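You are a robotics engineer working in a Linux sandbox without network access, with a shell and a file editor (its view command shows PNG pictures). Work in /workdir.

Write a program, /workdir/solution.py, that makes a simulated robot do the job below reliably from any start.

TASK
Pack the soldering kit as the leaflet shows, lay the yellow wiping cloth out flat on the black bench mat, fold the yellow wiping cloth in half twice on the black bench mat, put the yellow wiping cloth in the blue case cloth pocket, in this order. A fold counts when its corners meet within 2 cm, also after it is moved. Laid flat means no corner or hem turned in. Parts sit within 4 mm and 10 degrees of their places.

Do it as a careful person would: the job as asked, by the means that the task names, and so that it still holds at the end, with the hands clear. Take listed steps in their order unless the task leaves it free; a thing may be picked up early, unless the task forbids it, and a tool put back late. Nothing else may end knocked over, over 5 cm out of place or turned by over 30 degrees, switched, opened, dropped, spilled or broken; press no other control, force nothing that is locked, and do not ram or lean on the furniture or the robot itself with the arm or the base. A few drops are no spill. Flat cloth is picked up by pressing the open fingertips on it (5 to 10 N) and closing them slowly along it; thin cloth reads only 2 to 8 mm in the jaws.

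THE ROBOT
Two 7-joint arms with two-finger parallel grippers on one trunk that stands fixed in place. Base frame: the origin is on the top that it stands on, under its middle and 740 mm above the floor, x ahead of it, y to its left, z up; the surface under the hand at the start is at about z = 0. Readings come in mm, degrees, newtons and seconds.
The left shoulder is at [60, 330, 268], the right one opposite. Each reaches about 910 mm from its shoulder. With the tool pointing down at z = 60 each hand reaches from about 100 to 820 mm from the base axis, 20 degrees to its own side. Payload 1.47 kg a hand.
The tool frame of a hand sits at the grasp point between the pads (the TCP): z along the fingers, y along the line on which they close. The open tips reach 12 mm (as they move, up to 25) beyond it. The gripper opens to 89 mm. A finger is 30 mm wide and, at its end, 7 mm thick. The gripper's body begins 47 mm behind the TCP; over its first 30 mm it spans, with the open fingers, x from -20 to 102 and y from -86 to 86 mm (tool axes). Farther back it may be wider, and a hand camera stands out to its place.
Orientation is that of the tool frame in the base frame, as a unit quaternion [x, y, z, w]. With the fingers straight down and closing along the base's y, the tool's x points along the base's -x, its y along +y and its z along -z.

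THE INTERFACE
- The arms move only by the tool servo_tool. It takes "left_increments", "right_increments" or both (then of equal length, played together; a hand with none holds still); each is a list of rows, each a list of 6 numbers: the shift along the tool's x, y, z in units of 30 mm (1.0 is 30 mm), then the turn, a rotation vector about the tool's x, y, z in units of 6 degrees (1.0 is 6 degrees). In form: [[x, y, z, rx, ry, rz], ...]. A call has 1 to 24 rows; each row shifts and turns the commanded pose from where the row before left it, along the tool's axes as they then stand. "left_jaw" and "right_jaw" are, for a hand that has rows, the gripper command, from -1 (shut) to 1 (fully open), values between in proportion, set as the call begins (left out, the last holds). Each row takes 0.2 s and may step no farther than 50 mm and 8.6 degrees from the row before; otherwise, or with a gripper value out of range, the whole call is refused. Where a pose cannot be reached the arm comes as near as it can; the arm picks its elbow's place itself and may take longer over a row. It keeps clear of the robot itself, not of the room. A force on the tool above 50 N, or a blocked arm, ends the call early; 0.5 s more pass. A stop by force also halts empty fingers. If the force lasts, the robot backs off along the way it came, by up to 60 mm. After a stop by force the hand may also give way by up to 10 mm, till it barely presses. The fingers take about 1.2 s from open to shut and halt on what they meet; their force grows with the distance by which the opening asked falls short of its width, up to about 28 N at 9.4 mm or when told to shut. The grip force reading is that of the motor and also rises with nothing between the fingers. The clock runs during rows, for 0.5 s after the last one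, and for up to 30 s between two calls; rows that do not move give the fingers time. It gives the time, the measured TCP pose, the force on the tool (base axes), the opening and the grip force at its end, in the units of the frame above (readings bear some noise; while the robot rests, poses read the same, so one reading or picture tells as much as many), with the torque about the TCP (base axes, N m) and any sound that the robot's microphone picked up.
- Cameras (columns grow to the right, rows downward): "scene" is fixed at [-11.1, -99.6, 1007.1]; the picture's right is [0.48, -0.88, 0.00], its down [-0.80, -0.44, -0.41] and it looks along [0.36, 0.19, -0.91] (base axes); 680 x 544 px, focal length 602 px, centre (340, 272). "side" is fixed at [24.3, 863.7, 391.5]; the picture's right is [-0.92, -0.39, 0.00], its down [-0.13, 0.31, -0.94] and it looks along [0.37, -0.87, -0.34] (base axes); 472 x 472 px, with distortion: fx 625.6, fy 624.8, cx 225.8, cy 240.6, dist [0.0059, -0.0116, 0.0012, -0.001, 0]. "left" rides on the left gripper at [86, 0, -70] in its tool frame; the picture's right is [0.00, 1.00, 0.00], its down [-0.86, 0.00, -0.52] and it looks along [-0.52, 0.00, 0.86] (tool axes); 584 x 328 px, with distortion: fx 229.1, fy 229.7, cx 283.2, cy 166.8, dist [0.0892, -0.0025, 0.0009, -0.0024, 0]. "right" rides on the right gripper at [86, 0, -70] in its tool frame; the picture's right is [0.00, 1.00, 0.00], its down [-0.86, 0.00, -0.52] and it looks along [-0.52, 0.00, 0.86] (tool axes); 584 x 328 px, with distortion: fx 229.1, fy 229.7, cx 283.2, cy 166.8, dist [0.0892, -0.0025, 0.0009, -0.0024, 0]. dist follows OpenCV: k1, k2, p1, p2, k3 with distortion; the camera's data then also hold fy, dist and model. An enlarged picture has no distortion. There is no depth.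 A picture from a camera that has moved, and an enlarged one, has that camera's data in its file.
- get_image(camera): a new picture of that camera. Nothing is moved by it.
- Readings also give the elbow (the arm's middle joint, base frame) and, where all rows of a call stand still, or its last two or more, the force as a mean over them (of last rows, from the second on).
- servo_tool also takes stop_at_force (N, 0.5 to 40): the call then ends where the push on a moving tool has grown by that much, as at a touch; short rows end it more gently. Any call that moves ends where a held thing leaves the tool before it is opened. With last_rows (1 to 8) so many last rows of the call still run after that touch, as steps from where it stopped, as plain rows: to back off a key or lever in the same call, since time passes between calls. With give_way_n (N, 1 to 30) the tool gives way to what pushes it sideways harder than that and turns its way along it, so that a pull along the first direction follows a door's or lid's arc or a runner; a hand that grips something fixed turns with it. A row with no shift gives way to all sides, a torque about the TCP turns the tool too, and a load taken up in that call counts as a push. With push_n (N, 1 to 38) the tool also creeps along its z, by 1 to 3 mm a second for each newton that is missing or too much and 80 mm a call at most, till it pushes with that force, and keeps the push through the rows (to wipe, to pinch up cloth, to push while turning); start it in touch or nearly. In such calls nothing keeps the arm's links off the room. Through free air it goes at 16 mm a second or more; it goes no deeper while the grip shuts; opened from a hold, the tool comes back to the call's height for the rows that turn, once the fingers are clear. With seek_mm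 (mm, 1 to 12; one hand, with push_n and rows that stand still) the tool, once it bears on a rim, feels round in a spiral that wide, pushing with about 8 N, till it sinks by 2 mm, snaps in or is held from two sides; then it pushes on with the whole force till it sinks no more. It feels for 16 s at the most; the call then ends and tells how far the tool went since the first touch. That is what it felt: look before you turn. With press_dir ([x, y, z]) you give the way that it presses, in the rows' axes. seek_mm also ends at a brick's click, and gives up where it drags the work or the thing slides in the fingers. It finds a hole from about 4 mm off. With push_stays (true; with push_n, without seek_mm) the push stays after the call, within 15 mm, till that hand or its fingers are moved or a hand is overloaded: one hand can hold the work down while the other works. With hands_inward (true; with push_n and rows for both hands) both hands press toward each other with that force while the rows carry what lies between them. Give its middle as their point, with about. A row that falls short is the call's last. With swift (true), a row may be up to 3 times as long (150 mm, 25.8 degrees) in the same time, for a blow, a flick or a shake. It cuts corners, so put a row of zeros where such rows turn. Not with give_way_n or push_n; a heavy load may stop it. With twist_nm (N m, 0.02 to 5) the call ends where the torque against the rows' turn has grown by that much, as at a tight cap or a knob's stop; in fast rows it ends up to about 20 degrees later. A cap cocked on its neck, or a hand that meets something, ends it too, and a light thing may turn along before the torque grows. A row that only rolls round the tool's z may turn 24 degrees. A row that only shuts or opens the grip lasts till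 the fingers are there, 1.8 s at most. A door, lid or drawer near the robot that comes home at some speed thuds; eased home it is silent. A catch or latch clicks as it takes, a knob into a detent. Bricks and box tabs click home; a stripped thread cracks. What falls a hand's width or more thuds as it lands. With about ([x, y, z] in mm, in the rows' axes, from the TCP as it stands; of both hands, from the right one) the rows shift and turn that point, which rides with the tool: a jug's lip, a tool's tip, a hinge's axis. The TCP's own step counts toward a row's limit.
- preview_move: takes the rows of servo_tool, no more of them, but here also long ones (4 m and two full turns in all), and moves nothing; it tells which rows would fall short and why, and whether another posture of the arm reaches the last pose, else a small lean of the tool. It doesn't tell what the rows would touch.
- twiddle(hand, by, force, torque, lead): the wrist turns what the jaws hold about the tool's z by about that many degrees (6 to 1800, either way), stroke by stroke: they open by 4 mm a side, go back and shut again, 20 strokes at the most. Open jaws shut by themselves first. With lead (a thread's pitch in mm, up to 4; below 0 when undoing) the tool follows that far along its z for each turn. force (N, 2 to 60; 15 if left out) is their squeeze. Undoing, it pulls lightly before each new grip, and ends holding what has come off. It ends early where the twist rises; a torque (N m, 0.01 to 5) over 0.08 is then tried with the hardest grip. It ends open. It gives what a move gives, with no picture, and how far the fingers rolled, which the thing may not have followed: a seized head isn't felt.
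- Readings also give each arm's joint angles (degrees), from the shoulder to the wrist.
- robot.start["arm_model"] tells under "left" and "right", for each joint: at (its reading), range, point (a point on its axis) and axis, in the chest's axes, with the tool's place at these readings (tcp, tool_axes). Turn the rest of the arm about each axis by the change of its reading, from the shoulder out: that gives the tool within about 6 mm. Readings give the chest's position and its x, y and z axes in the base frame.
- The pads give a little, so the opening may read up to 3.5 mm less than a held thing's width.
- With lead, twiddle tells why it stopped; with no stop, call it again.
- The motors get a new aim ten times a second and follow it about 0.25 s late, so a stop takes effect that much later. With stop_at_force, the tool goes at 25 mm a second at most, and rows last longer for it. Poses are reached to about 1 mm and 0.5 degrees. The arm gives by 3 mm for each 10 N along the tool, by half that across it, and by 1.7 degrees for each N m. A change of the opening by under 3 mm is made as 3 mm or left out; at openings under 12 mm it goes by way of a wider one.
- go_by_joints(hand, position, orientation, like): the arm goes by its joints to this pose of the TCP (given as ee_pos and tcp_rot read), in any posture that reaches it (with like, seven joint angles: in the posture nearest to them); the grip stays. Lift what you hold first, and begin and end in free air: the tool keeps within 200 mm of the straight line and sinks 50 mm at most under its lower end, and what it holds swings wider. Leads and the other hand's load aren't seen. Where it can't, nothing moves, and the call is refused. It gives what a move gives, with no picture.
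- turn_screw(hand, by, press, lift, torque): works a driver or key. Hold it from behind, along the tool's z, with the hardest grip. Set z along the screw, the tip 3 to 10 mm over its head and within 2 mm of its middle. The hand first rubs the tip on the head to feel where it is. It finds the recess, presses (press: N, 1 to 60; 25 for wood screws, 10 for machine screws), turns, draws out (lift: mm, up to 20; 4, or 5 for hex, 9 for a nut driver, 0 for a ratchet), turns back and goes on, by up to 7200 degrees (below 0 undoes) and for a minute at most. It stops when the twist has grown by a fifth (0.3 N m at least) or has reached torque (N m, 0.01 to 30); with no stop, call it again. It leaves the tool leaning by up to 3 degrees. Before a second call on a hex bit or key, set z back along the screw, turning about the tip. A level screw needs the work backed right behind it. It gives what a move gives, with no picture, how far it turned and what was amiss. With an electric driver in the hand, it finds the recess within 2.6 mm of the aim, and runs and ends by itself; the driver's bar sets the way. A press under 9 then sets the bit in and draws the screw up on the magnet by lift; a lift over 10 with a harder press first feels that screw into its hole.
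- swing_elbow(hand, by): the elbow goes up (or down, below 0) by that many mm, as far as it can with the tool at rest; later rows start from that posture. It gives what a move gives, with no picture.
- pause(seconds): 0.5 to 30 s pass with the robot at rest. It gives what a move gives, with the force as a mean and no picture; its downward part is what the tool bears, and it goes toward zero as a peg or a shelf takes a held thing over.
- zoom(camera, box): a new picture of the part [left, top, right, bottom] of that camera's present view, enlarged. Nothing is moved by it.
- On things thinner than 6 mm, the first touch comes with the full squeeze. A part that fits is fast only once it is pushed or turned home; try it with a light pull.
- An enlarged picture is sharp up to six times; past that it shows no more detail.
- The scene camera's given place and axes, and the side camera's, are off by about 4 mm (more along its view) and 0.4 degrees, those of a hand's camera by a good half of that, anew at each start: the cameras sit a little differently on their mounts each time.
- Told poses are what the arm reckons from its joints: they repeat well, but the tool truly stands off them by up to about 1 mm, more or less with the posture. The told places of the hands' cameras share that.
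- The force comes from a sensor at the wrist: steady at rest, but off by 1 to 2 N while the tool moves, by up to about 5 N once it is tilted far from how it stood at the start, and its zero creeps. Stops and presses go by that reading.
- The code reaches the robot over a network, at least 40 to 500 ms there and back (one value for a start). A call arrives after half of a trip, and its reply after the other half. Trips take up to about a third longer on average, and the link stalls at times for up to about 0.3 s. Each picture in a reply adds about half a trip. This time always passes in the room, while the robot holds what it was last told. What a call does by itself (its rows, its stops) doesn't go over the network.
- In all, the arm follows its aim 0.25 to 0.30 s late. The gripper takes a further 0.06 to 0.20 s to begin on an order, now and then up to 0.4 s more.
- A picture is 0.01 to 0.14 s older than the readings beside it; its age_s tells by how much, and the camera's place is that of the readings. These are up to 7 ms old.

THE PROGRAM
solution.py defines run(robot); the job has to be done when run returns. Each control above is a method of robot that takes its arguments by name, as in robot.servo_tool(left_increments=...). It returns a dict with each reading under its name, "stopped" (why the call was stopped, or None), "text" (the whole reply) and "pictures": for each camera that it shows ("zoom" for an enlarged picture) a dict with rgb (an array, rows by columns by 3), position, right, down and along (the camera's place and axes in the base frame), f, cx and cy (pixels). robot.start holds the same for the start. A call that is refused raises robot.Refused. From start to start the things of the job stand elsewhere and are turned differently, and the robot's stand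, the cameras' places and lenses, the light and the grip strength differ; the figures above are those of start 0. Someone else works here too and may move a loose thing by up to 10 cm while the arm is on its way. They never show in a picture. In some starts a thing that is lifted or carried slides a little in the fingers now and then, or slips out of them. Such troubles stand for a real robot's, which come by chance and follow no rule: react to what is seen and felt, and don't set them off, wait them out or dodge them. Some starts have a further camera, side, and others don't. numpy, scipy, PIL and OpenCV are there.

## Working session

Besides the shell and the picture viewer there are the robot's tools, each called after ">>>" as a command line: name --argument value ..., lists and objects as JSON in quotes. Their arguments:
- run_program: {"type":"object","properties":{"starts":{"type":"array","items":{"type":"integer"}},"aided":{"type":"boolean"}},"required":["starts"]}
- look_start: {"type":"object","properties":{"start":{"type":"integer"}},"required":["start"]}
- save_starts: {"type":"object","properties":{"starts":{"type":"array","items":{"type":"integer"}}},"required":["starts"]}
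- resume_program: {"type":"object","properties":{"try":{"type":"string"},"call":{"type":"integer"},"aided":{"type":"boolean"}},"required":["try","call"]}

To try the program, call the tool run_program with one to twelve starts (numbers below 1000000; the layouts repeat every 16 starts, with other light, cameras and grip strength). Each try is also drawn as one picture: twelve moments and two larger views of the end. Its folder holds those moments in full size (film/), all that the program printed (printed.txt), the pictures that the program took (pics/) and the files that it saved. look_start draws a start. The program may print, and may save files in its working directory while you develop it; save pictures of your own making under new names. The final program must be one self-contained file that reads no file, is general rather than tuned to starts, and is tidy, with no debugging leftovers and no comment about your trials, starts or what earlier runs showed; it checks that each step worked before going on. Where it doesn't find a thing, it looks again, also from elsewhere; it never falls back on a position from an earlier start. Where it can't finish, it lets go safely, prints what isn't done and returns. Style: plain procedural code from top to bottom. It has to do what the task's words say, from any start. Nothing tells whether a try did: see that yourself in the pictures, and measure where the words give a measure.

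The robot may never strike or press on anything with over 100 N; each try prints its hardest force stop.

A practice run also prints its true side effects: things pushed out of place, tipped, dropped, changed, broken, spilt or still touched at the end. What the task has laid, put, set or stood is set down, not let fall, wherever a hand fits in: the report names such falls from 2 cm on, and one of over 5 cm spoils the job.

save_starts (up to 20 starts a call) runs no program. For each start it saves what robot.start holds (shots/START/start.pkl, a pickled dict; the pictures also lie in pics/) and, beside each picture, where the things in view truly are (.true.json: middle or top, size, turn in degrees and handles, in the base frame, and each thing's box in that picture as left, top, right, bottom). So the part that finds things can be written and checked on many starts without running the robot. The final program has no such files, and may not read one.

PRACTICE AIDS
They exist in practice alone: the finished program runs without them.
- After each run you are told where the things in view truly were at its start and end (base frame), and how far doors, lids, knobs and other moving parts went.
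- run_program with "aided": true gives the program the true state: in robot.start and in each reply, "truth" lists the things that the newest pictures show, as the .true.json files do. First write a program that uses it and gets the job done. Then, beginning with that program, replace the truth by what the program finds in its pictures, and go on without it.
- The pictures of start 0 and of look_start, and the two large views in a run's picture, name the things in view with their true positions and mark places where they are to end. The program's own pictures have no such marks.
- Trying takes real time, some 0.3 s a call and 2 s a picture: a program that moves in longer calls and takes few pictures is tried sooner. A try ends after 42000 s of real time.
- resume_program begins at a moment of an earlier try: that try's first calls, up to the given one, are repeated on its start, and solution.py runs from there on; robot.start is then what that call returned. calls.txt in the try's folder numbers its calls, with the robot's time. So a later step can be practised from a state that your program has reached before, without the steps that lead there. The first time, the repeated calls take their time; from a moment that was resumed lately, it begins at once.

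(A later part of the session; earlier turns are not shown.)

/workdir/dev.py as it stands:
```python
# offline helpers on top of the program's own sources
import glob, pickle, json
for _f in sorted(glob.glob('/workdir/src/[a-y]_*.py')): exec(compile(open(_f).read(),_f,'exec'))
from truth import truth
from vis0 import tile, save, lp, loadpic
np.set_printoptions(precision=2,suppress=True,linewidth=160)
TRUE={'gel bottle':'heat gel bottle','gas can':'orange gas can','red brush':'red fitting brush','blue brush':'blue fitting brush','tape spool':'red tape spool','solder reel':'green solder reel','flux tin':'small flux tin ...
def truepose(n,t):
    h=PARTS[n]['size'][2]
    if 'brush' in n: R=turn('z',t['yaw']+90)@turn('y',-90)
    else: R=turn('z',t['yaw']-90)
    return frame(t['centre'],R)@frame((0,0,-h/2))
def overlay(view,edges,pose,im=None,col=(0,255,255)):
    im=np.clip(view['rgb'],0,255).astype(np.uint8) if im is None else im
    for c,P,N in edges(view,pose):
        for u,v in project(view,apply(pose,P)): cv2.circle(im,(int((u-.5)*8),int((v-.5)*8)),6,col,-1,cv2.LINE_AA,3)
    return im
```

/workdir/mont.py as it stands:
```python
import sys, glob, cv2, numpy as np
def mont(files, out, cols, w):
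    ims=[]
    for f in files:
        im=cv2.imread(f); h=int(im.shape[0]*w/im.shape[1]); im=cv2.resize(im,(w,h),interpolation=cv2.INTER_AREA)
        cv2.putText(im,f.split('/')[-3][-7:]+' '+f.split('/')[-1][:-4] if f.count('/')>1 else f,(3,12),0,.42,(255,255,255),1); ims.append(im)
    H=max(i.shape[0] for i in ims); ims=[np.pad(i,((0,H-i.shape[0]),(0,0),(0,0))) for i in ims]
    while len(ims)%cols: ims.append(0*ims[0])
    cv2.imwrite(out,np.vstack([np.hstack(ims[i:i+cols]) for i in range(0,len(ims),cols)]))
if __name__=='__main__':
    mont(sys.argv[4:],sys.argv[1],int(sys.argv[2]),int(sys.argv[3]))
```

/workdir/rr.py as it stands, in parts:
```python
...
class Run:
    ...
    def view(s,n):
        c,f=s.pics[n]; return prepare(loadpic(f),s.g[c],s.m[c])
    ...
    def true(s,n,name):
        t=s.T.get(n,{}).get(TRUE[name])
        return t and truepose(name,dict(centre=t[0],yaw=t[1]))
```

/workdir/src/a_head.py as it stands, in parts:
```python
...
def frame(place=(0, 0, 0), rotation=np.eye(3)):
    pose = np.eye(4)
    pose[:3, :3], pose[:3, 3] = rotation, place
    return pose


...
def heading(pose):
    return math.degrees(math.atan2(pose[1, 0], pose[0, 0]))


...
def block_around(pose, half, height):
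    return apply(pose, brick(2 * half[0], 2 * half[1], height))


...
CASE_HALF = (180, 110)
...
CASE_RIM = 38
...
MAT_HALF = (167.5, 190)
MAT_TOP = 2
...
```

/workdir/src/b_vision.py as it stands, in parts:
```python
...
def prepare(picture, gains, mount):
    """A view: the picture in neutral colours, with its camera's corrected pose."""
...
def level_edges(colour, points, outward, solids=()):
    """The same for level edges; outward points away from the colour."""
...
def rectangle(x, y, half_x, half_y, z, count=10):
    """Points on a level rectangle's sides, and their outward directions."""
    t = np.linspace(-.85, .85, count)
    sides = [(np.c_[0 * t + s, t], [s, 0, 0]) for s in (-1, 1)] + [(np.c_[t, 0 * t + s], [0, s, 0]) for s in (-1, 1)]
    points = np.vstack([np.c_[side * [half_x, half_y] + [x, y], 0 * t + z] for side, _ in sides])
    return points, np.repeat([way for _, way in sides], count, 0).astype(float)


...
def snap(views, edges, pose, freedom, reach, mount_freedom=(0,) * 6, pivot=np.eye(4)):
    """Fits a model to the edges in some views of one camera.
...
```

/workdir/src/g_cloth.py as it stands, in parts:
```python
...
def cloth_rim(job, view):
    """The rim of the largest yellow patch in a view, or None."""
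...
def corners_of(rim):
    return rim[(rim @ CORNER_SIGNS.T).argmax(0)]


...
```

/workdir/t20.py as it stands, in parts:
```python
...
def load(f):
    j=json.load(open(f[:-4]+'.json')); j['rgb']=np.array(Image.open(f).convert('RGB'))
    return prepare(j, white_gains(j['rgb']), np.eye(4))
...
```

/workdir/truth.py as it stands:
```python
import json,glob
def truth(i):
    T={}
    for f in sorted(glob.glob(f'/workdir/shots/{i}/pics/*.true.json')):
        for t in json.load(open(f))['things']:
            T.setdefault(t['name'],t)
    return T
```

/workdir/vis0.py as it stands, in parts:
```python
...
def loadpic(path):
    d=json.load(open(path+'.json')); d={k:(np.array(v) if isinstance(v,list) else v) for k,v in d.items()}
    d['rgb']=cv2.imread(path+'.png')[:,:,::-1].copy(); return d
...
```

```bash
cd /workdir; ls runs/040_start41/pics | sed -n '1,200p' | grep -E '^(28|29|30)' | tr '\n' ' '; python3 mont.py v/m41.png 3 620 runs/040_start41/pics/289_zoom.png runs/040_start139/pics/320_zoom.png runs/040_start183/pics/314_zoom.png; python3 f1.py 038; python3 f1.py 040; grep -h "yellow wiping" runs/040_start99/truth.txt | tail -1 | grep -o "('yellow wiping.*" | cut -c1-300; ls runs/040_start99
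```

```text
289_left.json 289_left.png 294_zoom.json 294_zoom.png 295_scene.json 295_scene.png 296_zoom.json 296_zoom.png 308_scene.json 308_scene.png 309_zoom.json 309_zoom.png 038_100   l x136.7 y 19.2 o0 41.5 sh  2.4/28 f12.8  2.4| r x139.2 y 15.6 o0 33.1 sh  2.9/ 6 f15.3  2.4| AD [-4  9  1] BC [-4 10  2] 135 135 
038_102   l x136.4 y 19.4 o0 42.4 sh  4.4/ 4 f11.6  2.8| r x141.0 y 14.5 o0 41.6 sh  2.8/ 4 f 9.3  2.4| AD [-5 11  1] BC [-6 11  2] 137 133 
038_107   l x134.4 y 23.5 o0 41.2 sh  3.1/ 4 f 9.5  2.3| r x138.8 y 13.3 o0 41.6 sh  2.7/ 3 f12.1  2.3| AD [-4  7  2] BC [-4  8  2] 133 135 
038_115   l x135.9 y 20.2 o0 41.6 sh  2.5/12 f10.4  2.5| r x144.2 y 15.4 o0 41.6 sh  2.9/ 7 f10.5  2.5| AD [-2  7  1] BC [-5  8  2] 137 137 
038_119   l x129.4 y 21.1 o0 41.5 sh  2.7/ 4 f13.0  2.4| r x137.9 y 13.9 o0 41.5 sh  2.4/28 f10.8  2.4| AD [ 21  23 -10] BC [-5 19  0] 123 135 STOP
038_121   l x129.0 y 17.2 o0 41.5 sh  2.9/ 7 f11.7  2.4| r x138.8 y 14.8 o0 41.5 sh  2.9/ 6 f11.2  2.4| AD [ 20  22 -10] BC [-6 20  0] 121 133 
038_66    l x135.7 y 18.0 o0 41.6 sh  2.8/ 3 f12.3  2.4| r x134.5 y 14.1 o0 42.0 sh  2.4/22 f 9.6  2.4| AD [-9  8  2] BC [-5  8  2] 129 133 
038_69    l x138.4 y 22.2 o0 33.6 sh  4.8/ 4 f11.0  2.9| r x139.2 y 14.0 o0 42.5 sh  2.9/ 6 f10.7  2.9| AD [-30  11  -2] BC [-4  6  1] 137 135 
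038_77    l x137.4 y 23.3 o0 42.1 sh  2.7/ 4 f11.0  2.3| r x137.2 y 15.5 o0 41.0 sh  2.3/28 f 9.3  2.3| AD [-14   5   3] BC [-24   6 -11] 135 137 
038_81    l x135.5 y 22.5 o0 41.6 sh  2.9/ 7 f10.0  2.4| r x139.1 y 13.9 o0 42.0 sh  2.9/ 4 f10.4  2.4| AD [-3  9  2] BC [-7  8  1] 135 133 
038_95    l x134.7 y 23.7 o0 41.9 sh  2.9/ 5 f12.0  2.3| r x139.6 y 14.7 o0 41.6 sh  3.2/ 4 f 8.5  2.3| AD [-3  8  2] BC [-7  8  2] 135 133 
040_149   l x135.3 y 16.3 o0 33.5 sh  2.8/ 7 f 9.8  2.4| r x136.4 y 16.1 o0 42.0 sh  3.2/10 f10.5  2.4| AD [-3 -3  0] BC [-14  -1   0] 127 133 
040_175   l x137.4 y 17.5 o0 41.9 sh  2.6/ 5 f12.5  2.3| r x138.4 y 14.0 o0 41.6 sh  2.3/28 f12.2  2.3| AD [ 0  5 -2] BC [ 1  9 -1] 131 133 
040_183   l x135.1 y 11.4 o0 46.0 sh  2.8/ 4 f12.7  2.4| r x136.9 y 18.3 o0 46.8 sh  2.8/ 5 f14.5  2.8| AD [-2 17 -2] BC [14 18  0] 127 127 
040_49    l x127.6 y 12.1 o0 45.2 sh  2.5/28 f12.7  2.5| r x126.1 y 19.3 o0 46.0 sh  9.7/26 f11.0  9.7| AD [-2 15 -2] BC [15 15  0] 125 139 
040_68    l x139.8 y 16.4 o0 41.7 sh  2.7/ 4 f10.2  2.4| r x136.7 y 14.6 o0 41.7 sh  2.7/ 5 f10.3  2.4| AD [ 0  7 -3] BC [ 0  8 -1] 129 133 
040_8     l x135.0 y 14.1 o0 41.6 sh  2.5/28 f10.3  2.5| r x137.7 y 16.1 o0 41.2 sh  2.9/ 5 f10.3  2.5| AD [ 0  9 -2] BC [-1 11  0] 127 135 
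040_90    l x138.5 y 17.2 o0 42.5 sh  2.5/12 f12.1  2.5| r x138.4 y 15.3 o0 41.8 sh  2.9/ 6 f 8.8  2.5| AD [ 3  8 -2] BC [-1  6 -1] 129 131 
040_99    l x138.7 y 13.7 o0 40.9 sh  2.8/ 5 f11.1  2.5| r x136.4 y 15.8 o0 41.7 sh  2.8/ 8 f10.4  2.5| AD [-1 10 -2] BC [-2 10 -1] 131 135 
('yellow wiping cloth', [421.0, 414.0, 9.0], None, None, [[485.0, 339.0, 17.0], [488.0, 339.0, 5.0], [487.0, 327.0, 6.0], [487.0, 335.0, 17.0]]), ('black bench mat', [323.0, 100.0, 2.0], 90.0, None, None), ('blue case cloth pocket', [431.0, 430.0, 4.0], 90.0, None, None), ('manifold leaflet', [509.0
calls.txt
film
film.png
job.pkl
log.txt
pics
printed.txt
solution.py
spy.txt
truth.txt[ WARN:0@0.008] global loadsave.cpp:275 findDecoder imread_('runs/040_start41/pics/289_zoom.png'): can't open/read file: check file path/integrity
Traceback (most recent call last):
  File "/workdir/mont.py", line 11, in <module>
    mont(sys.argv[4:],sys.argv[1],int(sys.argv[2]),int(sys.argv[3]))
    ~~~~^^^^^^^^^^^^^^^^^^^^^^^^^^^^^^^^^^^^^^^^^^^^^^^^^^^^^^^^^^^^
  File "/workdir/mont.py", line 5, in mont
    im=cv2.imread(f); h=int(im.shape[0]*w/im.shape[1]); im=cv2.resize(im,(w,h),interpolation=cv2.INTER_AREA)
                            ^^^^^^^^
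AttributeError: 'NoneType' object has no attribute 'shape'
```

View /workdir/v/m41.png

```text
The path /workdir/v/m41.png does not exist. Please provide a valid path.
```

```bash
cd /workdir; for s in 41 139 183; do ls runs/040_start$s/pics | grep png | grep zoom | awk -F_ '$1>280' | tr '\n' ' '; echo; done; sed -n 1,40p rr.py; ls shots/0; ls shots/0/pics; python3 -c "
import json
for t in json.load(open('shots/0/pics/000_scene.true.json')):
    if 'cloth' in str(t): print(t)
" | cut -c1-1200
```

```text
294_zoom.png 296_zoom.png 309_zoom.png 330_zoom.png 345_zoom.png 357_zoom.png 369_zoom.png 381_zoom.png 402_zoom.png 414_zoom.png 426_zoom.png 438_zoom.png 450_zoom.png 468_zoom.png 480_zoom.png 492_zoom.png 504_zoom.png 516_zoom.png 530_zoom.png 542_zoom.png 554_zoom.png 566_zoom.png 578_zoom.png 
295_zoom.png 296_zoom.png 305_zoom.png 307_zoom.png 312_zoom.png 323_zoom.png 325_zoom.png 337_zoom.png 358_zoom.png 372_zoom.png 384_zoom.png 396_zoom.png 408_zoom.png 427_zoom.png 439_zoom.png 451_zoom.png 463_zoom.png 475_zoom.png 493_zoom.png 505_zoom.png 517_zoom.png 529_zoom.png 542_zoom.png 560_zoom.png 572_zoom.png 584_zoom.png 596_zoom.png 608_zoom.png 
300_zoom.png 302_zoom.png 308_zoom.png 320_zoom.png 322_zoom.png 335_zoom.png 354_zoom.png 369_zoom.png 386_zoom.png 408_zoom.png 430_zoom.png 456_zoom.png 468_zoom.png 
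# replay helpers: the pictures, truths and calibrations of a run
from dev import *
import re,ast,os
def log(*a): pass
import dev; dev.log=log
class Run:
    def __init__(s,d):
        s.d=d=d if '/' in d else 'runs/'+d
        s.T={int(l.split(' ',1)[0]):{t[0]:t[1:] for t in ast.literal_eval(l.split(' ',1)[1])} for l in open(d+'/truth.txt')} if os.path.exists(d+'/truth.txt') else {}
        calls=[(int(l.split()[0][1:]),re.search(r"'camera': '(\w+)'",l).group(1)) for l in open(d+'/spy.txt') if l.split()[1] in('get_image','zoom')]
        fs=[f[:-4] for f in sorted(glob.glob(d+'/pics/*.png'),key=lambda f:int(os.path.basename(f).split('_')[0])) if '/000_' not in f]
        s.pics={n:(c,f) for (n,c),f in zip(calls,fs)}
        s.g={c:white_gains(loadpic(d+'/pics/000_'+c)['rgb']) for c in('scene','left','right')}
        s.m={c:np.eye(4) for c in s.g}
        s.log=[(int(re.search(r'#(\d+)',l).group(1)),l.split('] ',1)[1].rstrip()) for l in open(d+'/log.txt') if l.startswith('[')]
        if os.path.exists(d+'/mounts.pkl'): s.m,s.case=lp(d+'/mounts.pkl')
    def view(s,n):
        c,f=s.pics[n]; return prepare(loadpic(f),s.g[c],s.m[c])
    def calibrate(s):
        ns=[n for n,(c,f) in s.pics.items() if 'zoom' in f][:5]
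        vs=[s.view(n) for n in ns[:3]]
        s.case,s.m['left'],_=snap(vs,case_edges(),find_case(vs[-1])[0],(20,20,0,0,0,5),10,(2,2,2,.2,.2,.2))
        _,s.m['scene'],_=snap([s.view(ns[3])],case_edges(),s.case,(0,)*6,15,(4,4,6,.4,.4,.4))
        _,s.m['right'],_=snap([s.view(ns[4])],case_edges(),s.case,(0,)*6,15,(2,2,2,.2,.2,.2))
        pickle.dump((s.m,s.case),open(s.d+'/mounts.pkl','wb'))
    def true(s,n,name):
        t=s.T.get(n,{}).get(TRUE[name])
        return t and truepose(name,dict(centre=t[0],yaw=t[1]))
pics
start.pkl
000_left.json
000_left.png
000_left.true.json
000_right.json
000_right.png
000_right.true.json
000_scene.json
000_scene.png
000_scene.true.json
000_side.json
000_side.png
000_side.true.json
```

```bash
cd /workdir; python3 -c "
import json
d=json.load(open('shots/0/pics/000_scene.true.json'))
d=d if isinstance(d,list) else sum([v for v in d.values() if isinstance(v,list)],[])
for t in d:
    if 'cloth' in str(t): print(t)
" | cut -c1-1200; python3 mont.py v/m41.png 3 620 runs/040_start41/pics/330_zoom.png runs/040_start139/pics/358_zoom.png runs/040_start183/pics/354_zoom.png
```

```text
{'name': 'yellow wiping cloth', 'centre': [309.0, -221.0, 6.0], 'corners': [[168.0, -327.0, 1.0], [441.0, -354.0, 1.0], [446.0, -119.0, 4.0], [175.0, -148.0, 3.0]], 'top_z': 31.0, 'own_corners': [[175.0, -148.0, 3.0], [168.0, -327.0, 1.0], [441.0, -354.0, 1.0], [446.0, -119.0, 4.0]], 'lies_open': 0.64, 'box': [418, 299, 593, 505]}
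{'name': 'blue case cloth pocket', 'top': [431.0, 330.0, 4.0], 'size': [212.0, 179.0], 'yaw': 90.0}
```

View /workdir/v/m41.png

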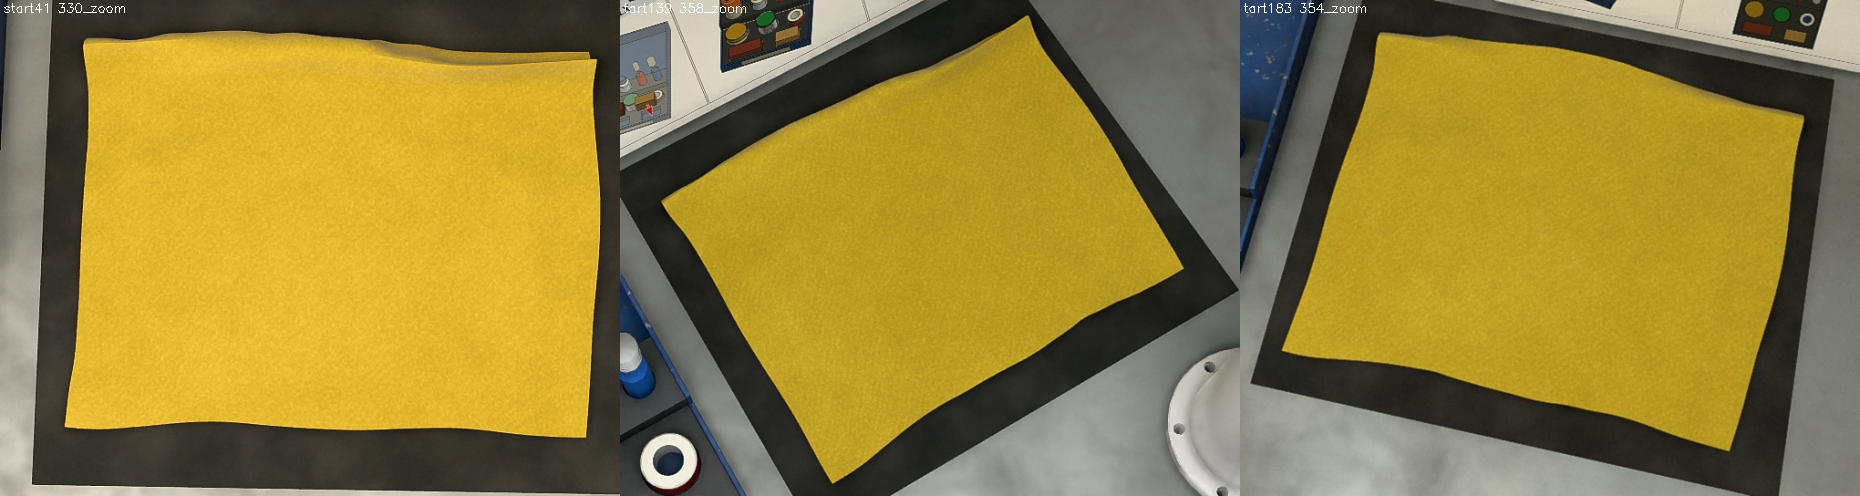

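```bash
cd /workdir; cat f1.py; cat src/b_vision.py | sed -n '1,400p' | grep -n "^def \|^[A-Z_]* =" ; sed -n '/^def snap/,/^def /p' src/b_vision.py; sed -n '/^def case_edges/,/^def find_part/p' src/c_find.py
```

```text
import sys,re,glob,pickle,numpy as np
T=lambda l:np.array([list(map(int,c.split(','))) for c in re.findall(r'\[(-?\d+, -?\d+, -?\d+)\]',l.split(' T ')[1])])
for d in sorted(sum([glob.glob('runs/%s_start*'%r) for r in sys.argv[1:]],[])):
    L=open(d+'/log.txt').read().split('\n')
    i=next((k for k,l in enumerate(L) if 'FOLDED' in l),None)
    if i is None: continue
    try:
        j=max(k for k in range(i) if 'pinched' in L[k]); k0=max(k for k in range(j) if '] cloth' in L[k])
        a,b=T(L[k0]),T(L[i-1]); v=np.array(eval(re.search(r'cloth (\[\[.*?\]\])',L[i-1]).group(1)))
    except Exception as e: print(d,'?'); continue
    n=int(re.search(r'#(\d+)',L[j]).group(1)); n0=int(re.search(r'#(\d+)',L[k0]).group(1))
    mat=pickle.load(open((d if '039' not in d else 'runs/035_start20')+'/job.pkl','rb'))['mat'][:2,3]
    S={int(l.split()[0][1:]):l for l in open(d+'/spy.txt')}
    m=next(k for k in range(n0,n) if 'push_n' in S[k] and 'jaw' in S[k].split('}')[0])
    g=lambda k,h,w:np.array(eval(re.search(h+'_'+w+r': ([^|]*)',S[k]).group(1)))
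    o=''
    for h,c,e in (('left',0,3),('right',1,2)):
        p=g(m,h,'ee_pos')[:2]-mat
        o+=' %s x%5.1f y%5.1f o0 %4.1f sh %4.1f/%2.0f f%4.1f %4.1f|'%(h[0],p[0]-a[c][0],abs(p[1]-(a[c][1]+a[e][1])/2),g(m-1,h,'opening'),g(m,h,'opening'),g(m,h,'grasp_force'),g(m-1,h,'force')[2],g(n,h,'opening'))
    print(d[5:].replace('_start','_').ljust(8),o,'AD',b[0]-b[3],'BC',b[1]-b[2],v[3][0]-v[0][0],v[2][0]-v[1][0],'STOP' if 'stopped' in S[m] else '')
4:def white_gains(rgb):
16:def prepare(picture, gains, mount):
28:def project(view, points, camera=None):
41:def in_view(view, pixels, margin=2):
45:def pixels_per_mm(view, points):
49:def ramp(value, middle, width):
53:def mask(view, colour):
75:def sample(image, pixels):
79:def bench_map(view, image, corner, shape, step, height):
86:def cover(view, solids):
96:def outline(view, pose, vertices):
112:def part_edges(name):
127:def level_edges(colour, points, outward, solids=()):
138:def rectangle(x, y, half_x, half_y, z, count=10):
146:def case_edges(solids=()):
168:def match_edges(view, pose, edges, reach):
195:def snap(views, edges, pose, freedom, reach, mount_freedom=(0,) * 6, pivot=np.eye(4)):
def snap(views, edges, pose, freedom, reach, mount_freedom=(0,) * 6, pivot=np.eye(4)):
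    """Fits a model to the edges in some views of one camera.

    freedom tells how far the pose may be off along and about the axes of a pivot on the model,
    mount_freedom the same for the camera. Returns the pose, the camera's correction and the share of
    the model's edges that the pictures bear out.
    """
    spread = np.r_[freedom, mount_freedom].astype(float)
    free = spread > 0

    def unpack(x):
        step = np.zeros(12)
        step[free] = x * spread[free]
        return pose @ pivot @ nudge(step[:6]) @ np.linalg.inv(pivot), nudge(step[6:])

    def misfit(x, matches):
        fitted, mount = unpack(x)
        return np.concatenate([((project(view, apply(fitted, points), view['pose'] @ mount) - pixels) * normals).sum(1)
                               for view, ((points, pixels, normals), _) in zip(views, matches)])

    x = np.zeros(free.sum())
    for window in [reach] + [w for w in (10, 7, 5, 3.5, 2.5, 1.5) if w <= reach] + [1.5]:
        fitted, mount = unpack(x)
        matches = [match_edges({**view, 'pose': view['pose'] @ mount}, fitted, edges, window) for view in views]
        if sum(len(match[0][0]) for match in matches) < 12:
            return pose, np.eye(4), 0.0
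        soft = window / 5

        def residuals(x):
            off = misfit(x, matches)
            return np.r_[np.sign(off) * np.sqrt(np.log1p((off / soft) ** 2)), x]
        x = least_squares(residuals, x, diff_step=None, max_nfev=25).x
    tolerance = max(0.7, 0.8 / float(pixels_per_mm(views[0], pose[:3, 3])))
    support = (np.abs(misfit(x, matches)) < tolerance).sum() / max(sum(match[1] for match in matches), 30)
    return (*unpack(x), float(support))
```

```bash
cd /workdir; sed -n '1,84p;127,194p' src/b_vision.py; sed -n '1,62p' src/c_find.py
```

```text
# ---------------------------------------------------------------- pictures

def white_gains(rgb):
    """Channel gains that turn a camera's greys neutral."""
    pixels = rgb.reshape(-1, 3)[::7].astype(float) + 1
    gains = np.ones(3)
    for share in (50, 40, 30):
        lit = pixels[(pixels.max(1) > 60) & (pixels.max(1) < 245)]
        tint = np.ptp(lit * gains, axis=1) / lit.max(1)
        grey = lit[tint <= np.percentile(tint, share)]
        gains = np.median(grey.mean(1, keepdims=True) / grey, 0)
    return gains


def prepare(picture, gains, mount):
    """A view: the picture in neutral colours, with its camera's corrected pose."""
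    view = {key: picture[key] for key in ('f', 'cx', 'cy')}
    view['fy'] = picture.get('fy', picture['f'])
    view['dist'] = picture.get('dist', np.zeros(5))
    axes = np.column_stack([picture['right'], picture['down'], picture['along']])
    view['pose'] = frame(picture['position'], axes) @ mount
    view['rgb'] = cv2.GaussianBlur((picture['rgb'] * gains).astype(np.float32), (0, 0), 0.8)
    view['masks'] = {}
    return view


def project(view, points, camera=None):
    camera = view['pose'] if camera is None else camera
    local = (np.asarray(points, float) - camera[:3, 3]) @ camera[:3, :3]
    depth = np.maximum(local[..., 2], 1)
    x, y = np.clip(local[..., 0] / depth, -3, 3), np.clip(local[..., 1] / depth, -3, 3)
    k1, k2, p1, p2, k3 = view['dist']
    r2 = x * x + y * y
    radial = 1 + r2 * (k1 + r2 * (k2 + r2 * k3))
    u = x * radial + 2 * p1 * x * y + p2 * (r2 + 2 * x * x)
    v = y * radial + p1 * (r2 + 2 * y * y) + 2 * p2 * x * y
    return np.stack([view['f'] * u + view['cx'], view['fy'] * v + view['cy']], -1)


def in_view(view, pixels, margin=2):
    return ((pixels > margin) & (pixels < np.array(view['rgb'].shape[1::-1]) - margin)).all(-1)


def pixels_per_mm(view, points):
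    return view['f'] / np.maximum((points - view['pose'][:3, 3]) @ view['pose'][:3, 2], 20)


def ramp(value, middle, width):
    return np.clip((value - middle) / width + 0.5, 0, 1)


def mask(view, colour):
    """How much each pixel has the colour; a clear difference amounts to about 1."""
    if colour not in view['masks']:
        rgb = view['rgb']
        top, low = rgb.max(2), rgb.min(2)
        if colour in ('white', 'steel'):
            value = np.log(low + 10) / 1.3
        elif colour == 'black':
            value = -np.log(top + 10) / 1.3
        elif colour == 'mat':
            value = ramp(-top / (np.percentile(top, 6) + 5), -1.4, .4)
        elif colour == 'not foam':
            red = rgb[..., 0] - 0.6 * np.maximum(rgb[..., 2] - rgb[..., 0], 0)
            value = -np.sqrt(np.maximum(red, 14)) / 3.5
        else:
            hue, tolerance = COLOURS[colour]
            off = np.abs((cv2.cvtColor(rgb, cv2.COLOR_RGB2HSV)[..., 0] - hue + 180) % 360 - 180)
            value = ramp(-off, -tolerance, 6) * ramp((top - low) / (top + 40), .26, .16)
        view['masks'][colour] = value.astype(np.float32)
    return view['masks'][colour]


def sample(image, pixels):
    return map_coordinates(image, [pixels[..., 1] - .5, pixels[..., 0] - .5], order=1, mode='nearest')


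def bench_map(view, image, corner, shape, step, height):
    """The picture laid onto a level plane: rows run along x and columns along y."""
    points = lattice(np.arange(shape[0]) * step + corner[0], np.arange(shape[1]) * step + corner[1], [height])
    pixels = project(view, points)
    return (sample(image, pixels) * in_view(view, pixels)).reshape(shape).astype(np.float32)

def level_edges(colour, points, outward, solids=()):
    """The same for level edges; outward points away from the colour."""
    def edges(view, pose):
        here = project(view, apply(pose, points))
        normals = unit(project(view, apply(pose, points + np.cross(outward, [0, 0, 1]))) - here) @ [[0, -1], [1, 0]]
        normals *= np.sign(((project(view, apply(pose, points + outward)) - here) * normals).sum(1, keepdims=True))
        free = sample(cv2.dilate(cover(view, solids), np.ones((7, 7))), here) < .5
        return [(colour, points[free], normals[free])]
    return edges


def rectangle(x, y, half_x, half_y, z, count=10):
    """Points on a level rectangle's sides, and their outward directions."""
    t = np.linspace(-.85, .85, count)
    sides = [(np.c_[0 * t + s, t], [s, 0, 0]) for s in (-1, 1)] + [(np.c_[t, 0 * t + s], [0, s, 0]) for s in (-1, 1)]
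    points = np.vstack([np.c_[side * [half_x, half_y] + [x, y], 0 * t + z] for side, _ in sides])
    return points, np.repeat([way for _, way in sides], count, 0).astype(float)


def case_edges(solids=()):
    """The rims of the recesses and of the foam."""
    points, outward = [], []
    for name, part in PARTS.items():
        x, y, *half = part['recess']
        if is_round(name):
            spokes = lathe((0, 1))
            rim = spokes * half[0] + [x, y, foam_top(name)], spokes
        else:
            rim = rectangle(x, y, *half, foam_top(name))
        points.append(rim[0])
        outward.append(rim[1])
    inner_x, inner_y = np.array(CASE_HALF) - CASE_WALL
    step, pocket = HIGH_FOAM_X
    for near, far, z in ((-inner_x, step, LOW_FOAM), (step, pocket, HIGH_FOAM)):
        rim, ways = rectangle((near + far) / 2, 0, (far - near) / 2, inner_y, z, 14)
        keep = np.abs(rim[:, 0] - step) > 1
        points.append(rim[keep])
        outward.append(-ways[keep])
    return level_edges('not foam', np.vstack(points), np.vstack(outward), solids)


def match_edges(view, pose, edges, reach):
    """Where the picture shows each model edge, within reach (mm) of where it is expected."""
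    steps = np.linspace(-1, 1, 41)
    found, expected = [], 0
    for colour, points, normals in edges(view, pose):
        world = apply(pose, points)
        scale = pixels_per_mm(view, world)
        span = np.maximum(reach * scale, 2.5)
        here = project(view, world)
        lines = here[:, None] + normals[:, None] * (span[:, None] * steps)[..., None]
        seen = in_view(view, lines).all(1)
        way = normals[:, None]
        gap = way * np.maximum(2.5, .12 * span)[:, None, None]
        fall = sample(mask(view, colour), lines - gap) - sample(mask(view, colour), lines + gap)
        fall = np.abs(fall) if colour == 'steel' else fall
        gap = way * np.maximum(.7, .04 * span)[:, None, None]
        contrast = np.linalg.norm([sample(channel, lines - gap) - sample(channel, lines + gap)
                                   for channel in view['rgb'].transpose(2, 0, 1)], axis=0)
        merit = gaussian_filter1d(np.clip(fall, 0, .4) * contrast, 1, axis=1) * (1 - .3 * steps ** 2)
        best = merit.argmax(1)
        rows = np.arange(len(points))
        good = seen & (fall[rows, best] > .15) & (best > 0) & (best < len(steps) - 1)
        found.append((points[good], lines[rows, best][good], (normals / scale[:, None])[good]))
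        expected += seen.sum()
    return [np.concatenate(column) for column in zip(*found)], expected



# ---------------------------------------------------------------- finding things

BENCH_CORNER, BENCH_SIZE = np.array([60, -750]), np.array([560, 1500])


def find_pattern(view, image, pattern, height):
    """The level pose at which a weight pattern (4 mm cells) best matches an image of a view."""
    corner = BENCH_CORNER - 200
    plan = bench_map(view, image, corner, tuple((BENCH_SIZE + 400) // 4), 4, height)
    middle = (np.array(pattern.shape[::-1]) - 1) / 2
    best = -np.inf, None
    for angle in range(-24, 25, 3):
        turned = cv2.warpAffine(pattern, cv2.getRotationMatrix2D(tuple(middle), angle, 1), pattern.shape[::-1])
        _, score, _, (column, row) = cv2.minMaxLoc(cv2.matchTemplate(plan, turned, cv2.TM_CCORR))
        if score > best[0]:
            best = score, frame((*(corner + 4 * (np.array([row, column]) + middle[::-1])), 0), turn('z', angle))
    return best[1]


def pattern_cells(half):
    """The x and y of a pattern's cells, with room to turn it."""
    axis = np.arange(-max(half) - 60, max(half) + 61, 4.0)
    return np.meshgrid(axis, axis, indexing='ij')


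def find_case(view, solids=()):
    x, y = pattern_cells(CASE_HALF)
    inside = (np.abs(x) < CASE_HALF[0]) & (np.abs(y) < CASE_HALF[1])
    near = (np.abs(x) < CASE_HALF[0] + 24) & (np.abs(y) < CASE_HALF[1] + 24)
    blue = inside & (x > HIGH_FOAM_X[1])
    for part in PARTS.values():
        cx, cy, *half = part['recess']
        if len(half) == 1:
            blue |= np.hypot(x - cx, y - cy) < half[0]
        else:
            blue |= (np.abs(x - cx) < half[0]) & (np.abs(y - cy) < half[1])
    guess = find_pattern(view, mask(view, 'blue'), np.where(blue, 1, -1.0 * near).astype(np.float32), LOW_FOAM)
    pose, _, support = snap([view], case_edges(solids), guess, (20, 20, 3, .3, .3, 5), 12)
    return frame((*pose[:2, 3], 0), turn('z', heading(pose))), support


def find_mat(view, case):
    x, y = pattern_cells(MAT_HALF)
    depth = np.minimum(MAT_HALF[0] - np.abs(x), MAT_HALF[1] - np.abs(y))
    pattern = np.select([depth > 50, depth > 0, depth > -24], [.3, 1, -1], 0).astype(np.float32)
    beside = [block_around(case, CASE_HALF, CASE_RIM)]
    dark = mask(view, 'mat') * (1 - cover(view, beside)) + .5 * mask(view, 'yellow')
    guess = find_pattern(view, dark, pattern, MAT_TOP)
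    edges = level_edges('black', *rectangle(0, 0, *MAT_HALF, MAT_TOP, 30), beside)
    pose, _, support = snap([view], edges, guess, (20, 20, 0, 0, 0, 5), 12)
    return pose, support


def likeness(view, name, poses):
    """For each pose, how well the part's colours fill its outline and end there."""
    ways = lathe((0, 1))[::2, :2]
    scores = []
    for colour, vertices in PARTS[name]['pieces']:
        vertices = vertices[::4] if len(vertices) > 8 else vertices
        world = np.einsum('pij,vj->pvi', poses[:, :3, :3], vertices) + poses[:, None, :3, 3]
        pixels = project(view, world)
```

```bash
cd /workdir; cat dev.py; cat > t50.py <<'E'
from rr import *
import sys
T=lambda l:np.array([list(map(int,c.split(','))) for c in re.findall(r'\[(-?\d+, -?\d+, -?\d+)\]',l.split(' T ')[1])])
for d in sorted(glob.glob('runs/040_start*')+glob.glob('runs/038_start*')):
    if not os.path.exists(d+'/job.pkl'): continue
    r=Run(d); job=pickle.load(open(d+'/job.pkl','rb')); r.m=job['mounts']
    n0=next(n for n,l in r.log if 'PACKED' in l); n=min(k for k in r.pics if k>n0)
    tm=next(t['black bench mat'][0] for t in r.T.values() if 'black bench mat' in t)
    edges=level_edges('black', *rectangle(0, 0, *MAT_HALF, MAT_TOP, 30), [block_around(job['case'], CASE_HALF, CASE_RIM)])
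    v=prepare(loadpic(d+'/pics/000_left'),r.g['left'],r.m['left'])
    mat,_,s1=snap([v],edges,job['mat'],(10,10,0,0,0,2),12)
    _,mount,s2=snap([r.view(n)],edges,mat,(0,)*6,12,(4,4,6,.4,.4,.4))
    o='%-8s old %s new %s %.1f s %.2f %.2f'%(d[5:].replace('_start','_'),job['mat'][:2,3]-[322.5,tm[1]],mat[:2,3]-[322.5,tm[1]],heading(mat),s1,s2)
    k=next(n for n,l in r.log if l.startswith('cloth'))
    true=np.array(r.T[k]['yellow wiping cloth'][3])[:,:2] if 'yellow wiping cloth' in r.T.get(k,{}) else None
    if true is not None:
        job['mat']=np.eye(4)
        for m in (np.eye(4),mount):
            vv=r.view(k); vv['pose']=vv['pose']@m
            o+=' | '+str((corners_of(cloth_rim(job,vv))-true)[1:].round().astype(int).tolist())
    print(o)
E
python3 t50.py
```

```text
# offline helpers on top of the program's own sources
import glob, pickle, json
for _f in sorted(glob.glob('/workdir/src/[a-y]_*.py')): exec(compile(open(_f).read(),_f,'exec'))
from truth import truth
from vis0 import tile, save, lp, loadpic
np.set_printoptions(precision=2,suppress=True,linewidth=160)
TRUE={'gel bottle':'heat gel bottle','gas can':'orange gas can','red brush':'red fitting brush','blue brush':'blue fitting brush','tape spool':'red tape spool','solder reel':'green solder reel','flux tin':'small flux tin','olive box':'small olive box','abrasive block':'brown abrasive block'}
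def truepose(n,t):
    h=PARTS[n]['size'][2]
    if 'brush' in n: R=turn('z',t['yaw']+90)@turn('y',-90)
    else: R=turn('z',t['yaw']-90)
    return frame(t['centre'],R)@frame((0,0,-h/2))
def overlay(view,edges,pose,im=None,col=(0,255,255)):
    im=np.clip(view['rgb'],0,255).astype(np.uint8) if im is None else im
    for c,P,N in edges(view,pose):
        for u,v in project(view,apply(pose,P)): cv2.circle(im,(int((u-.5)*8),int((v-.5)*8)),6,col,-1,cv2.LINE_AA,3)
    return im
038_100  old [-0.52  0.6 ] new [9.91 0.44] -0.0 s 0.94 0.76 | [[33, 1], [-3, 4], [0, 0]] | [[41, 15], [-1, 18], [2, 8]]
038_102  old [-0.16  0.28] new [ 9.51 -0.52] 0.2 s 0.75 0.75 | [[2, 3], [-3, 2], [2, -1]] | [[10, 15], [-1, 16], [2, 7]]
038_107  old [-0.17 -0.68] new [10.   -0.64] -0.1 s 0.98 0.76 | [[0, 1], [-3, 2], [0, -1]] | [[10, 17], [-1, 18], [2, 7]]
038_115  old [1.86 1.47] new [11.27  0.57] 0.2 s 0.84 0.72 | [[5, 3], [2, 4], [2, 2]] | [[13, 15], [4, 18], [6, 8]]
038_119  old [-2.08 -0.24] new [ 8.88 -0.35] -0.1 s 0.78 0.77 | [[-2, 2], [-5, 1], [-3, 0]] | [[8, 16], [-3, 17], [-1, 8]]
038_121  old [-2.21  0.65] new [9.53 1.06] -0.4 s 0.74 0.76 | [[-2, 3], [-7, 2], [-2, -1]] | [[8, 17], [-1, 16], [2, 7]]
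038_66   old [-0.96  0.89] new [9.89 0.84] -0.2 s 1.00 0.75 | [[-2, 3], [-5, 2], [0, -1]] | [[8, 17], [-1, 18], [2, 9]]
038_69   old [ 0.81 -0.31] new [11.28 -0.57] -0.0 s 0.79 0.75 | [[2, 2], [0, 2], [2, 0]] | [[12, 16], [2, 18], [4, 8]]
038_77   old [-0.83 -0.8 ] new [ 9.35 -1.44] -0.0 s 0.88 0.75 | [[0, 1], [-2, 0], [-1, -1]] | [[8, 15], [-2, 16], [-1, 7]]
038_81   old [ 0.33 -0.73] new [10.78 -1.53] 0.2 s 0.89 0.76 | [[2, 0], [-1, 2], [0, -1]] | [[12, 14], [1, 16], [2, 7]]
038_95   old [-0.3  -0.89] new [ 8.73 -1.68] 0.0 s 0.85 0.76 | [[0, 1], [-3, 2], [0, -1]] | [[8, 15], [-1, 16], [0, 7]]
040_139  old [-2.47  0.52] new [8.57 1.25] -0.4 s 0.92 0.75 | [[-4, 5], [-7, 4], [-4, -1]] | [[6, 19], [-7, 18], [0, 9]]
040_149  old [-2.18 -0.44] new [9.8  0.44] -0.2 s 1.00 0.75 | [[-2, 2], [-4, 2], [-2, -2]] | [[8, 18], [-2, 18], [0, 10]]
040_175  old [1.29 0.48] new [11.08  0.82] 0.0 s 0.98 0.76 | [[2, 3], [-1, 4], [2, -1]] | [[12, 17], [1, 18], [4, 7]]
040_183  old [1.23 1.07] new [11.35  1.3 ] 0.2 s 1.00 0.77 | [[2, 4], [-1, 3], [1, 2]] | [[12, 16], [1, 19], [3, 10]]
040_22   old [ 0.87 -0.96] new [12.85 -1.31] 0.1 s 0.75 0.76 | [[116, -423], [-59, -396], [-84, -483]] | [[128, -399], [-65, -396], [-78, -459]]
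040_41   old [-3.54  1.32] new [8.59 2.02] -0.6 s 1.00 0.76 | [[-4, 5], [-9, 4], [-4, -1]] | [[6, 21], [-7, 18], [-2, 9]]
040_49   old [9.82 0.84] new [10.14  0.92] 0.0 s 0.91 0.76 | [[0, 4], [-3, 4], [0, 1]] | [[10, 18], [-1, 18], [2, 9]]
040_68   old [ 0.11 -0.96] new [10.92 -0.82] 0.0 s 0.93 0.75 | [[0, 1], [-3, 0], [0, -1]] | [[12, 15], [1, 16], [2, 7]]
040_8    old [0.5  0.47] new [10.28  0.83] -0.1 s 1.00 0.73 | [[1, 3], [0, 3], [1, 0]] | [[11, 17], [0, 17], [3, 10]]
040_90   old [1.04 0.08] new [11.39 -0.51] 0.0 s 0.98 0.76 | [[2, 3], [-3, 2], [2, -3]] | [[10, 17], [1, 18], [4, 5]]
040_99   old [0.71 0.46] new [10.47  2.31] -0.4 s 1.00 0.72 | [[1, 3], [-4, 2], [0, 0]] | [[11, 19], [0, 20], [4, 8]]
```

```bash
cd /workdir; for s in 0 1 3 7 9; do python3 -c "
import json
d=json.load(open('shots/$s/pics/000_scene.true.json'))
d=d if isinstance(d,list) else sum([v for v in d.values() if isinstance(v,list)],[])
for t in d:
    if t['name']=='black bench mat': print(t)
"; done; cat > t51.py <<'E'
from rr import *
ims=[]
for d in ('runs/040_start41','runs/040_start49'):
    r=Run(d); job=pickle.load(open(d+'/job.pkl','rb')); r.m=job['mounts']
    n0=next(n for n,l in r.log if 'PACKED' in l); n=min(k for k in r.pics if k>n0)
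    edges=level_edges('black', *rectangle(0, 0, *MAT_HALF, MAT_TOP, 30))
    v=prepare(loadpic(d+'/pics/000_left'),r.g['left'],r.m['left'])
    for vv in (v,r.view(n)):
        im=overlay(vv,edges,frame((322.5,0,0)))
        ims.append(cv2.resize(im,(800,int(800*im.shape[0]/im.shape[1]))))
H=max(i.shape[0] for i in ims); ims=[np.pad(i,((0,H-i.shape[0]),(0,0),(0,0))) for i in ims]
cv2.imwrite('v/mat.png',np.vstack([np.hstack(ims[:2]),np.hstack(ims[2:])])[...,::-1])
E
python3 t51.py
```

```text
{'name': 'black bench mat', 'top': [322.0, 0.0, 2.0], 'size': [380.0, 335.0], 'yaw': 90.0}
{'name': 'black bench mat', 'top': [322.0, 0.0, 2.0], 'size': [380.0, 335.0], 'yaw': 90.0}
{'name': 'black bench mat', 'top': [322.0, 100.0, 2.0], 'size': [380.0, 335.0], 'yaw': 90.0}
{'name': 'black bench mat', 'top': [322.0, 0.0, 2.0], 'size': [380.0, 335.0], 'yaw': 90.0}
{'name': 'black bench mat', 'top': [322.0, 0.0, 2.0], 'size': [380.0, 335.0], 'yaw': 90.0}
```

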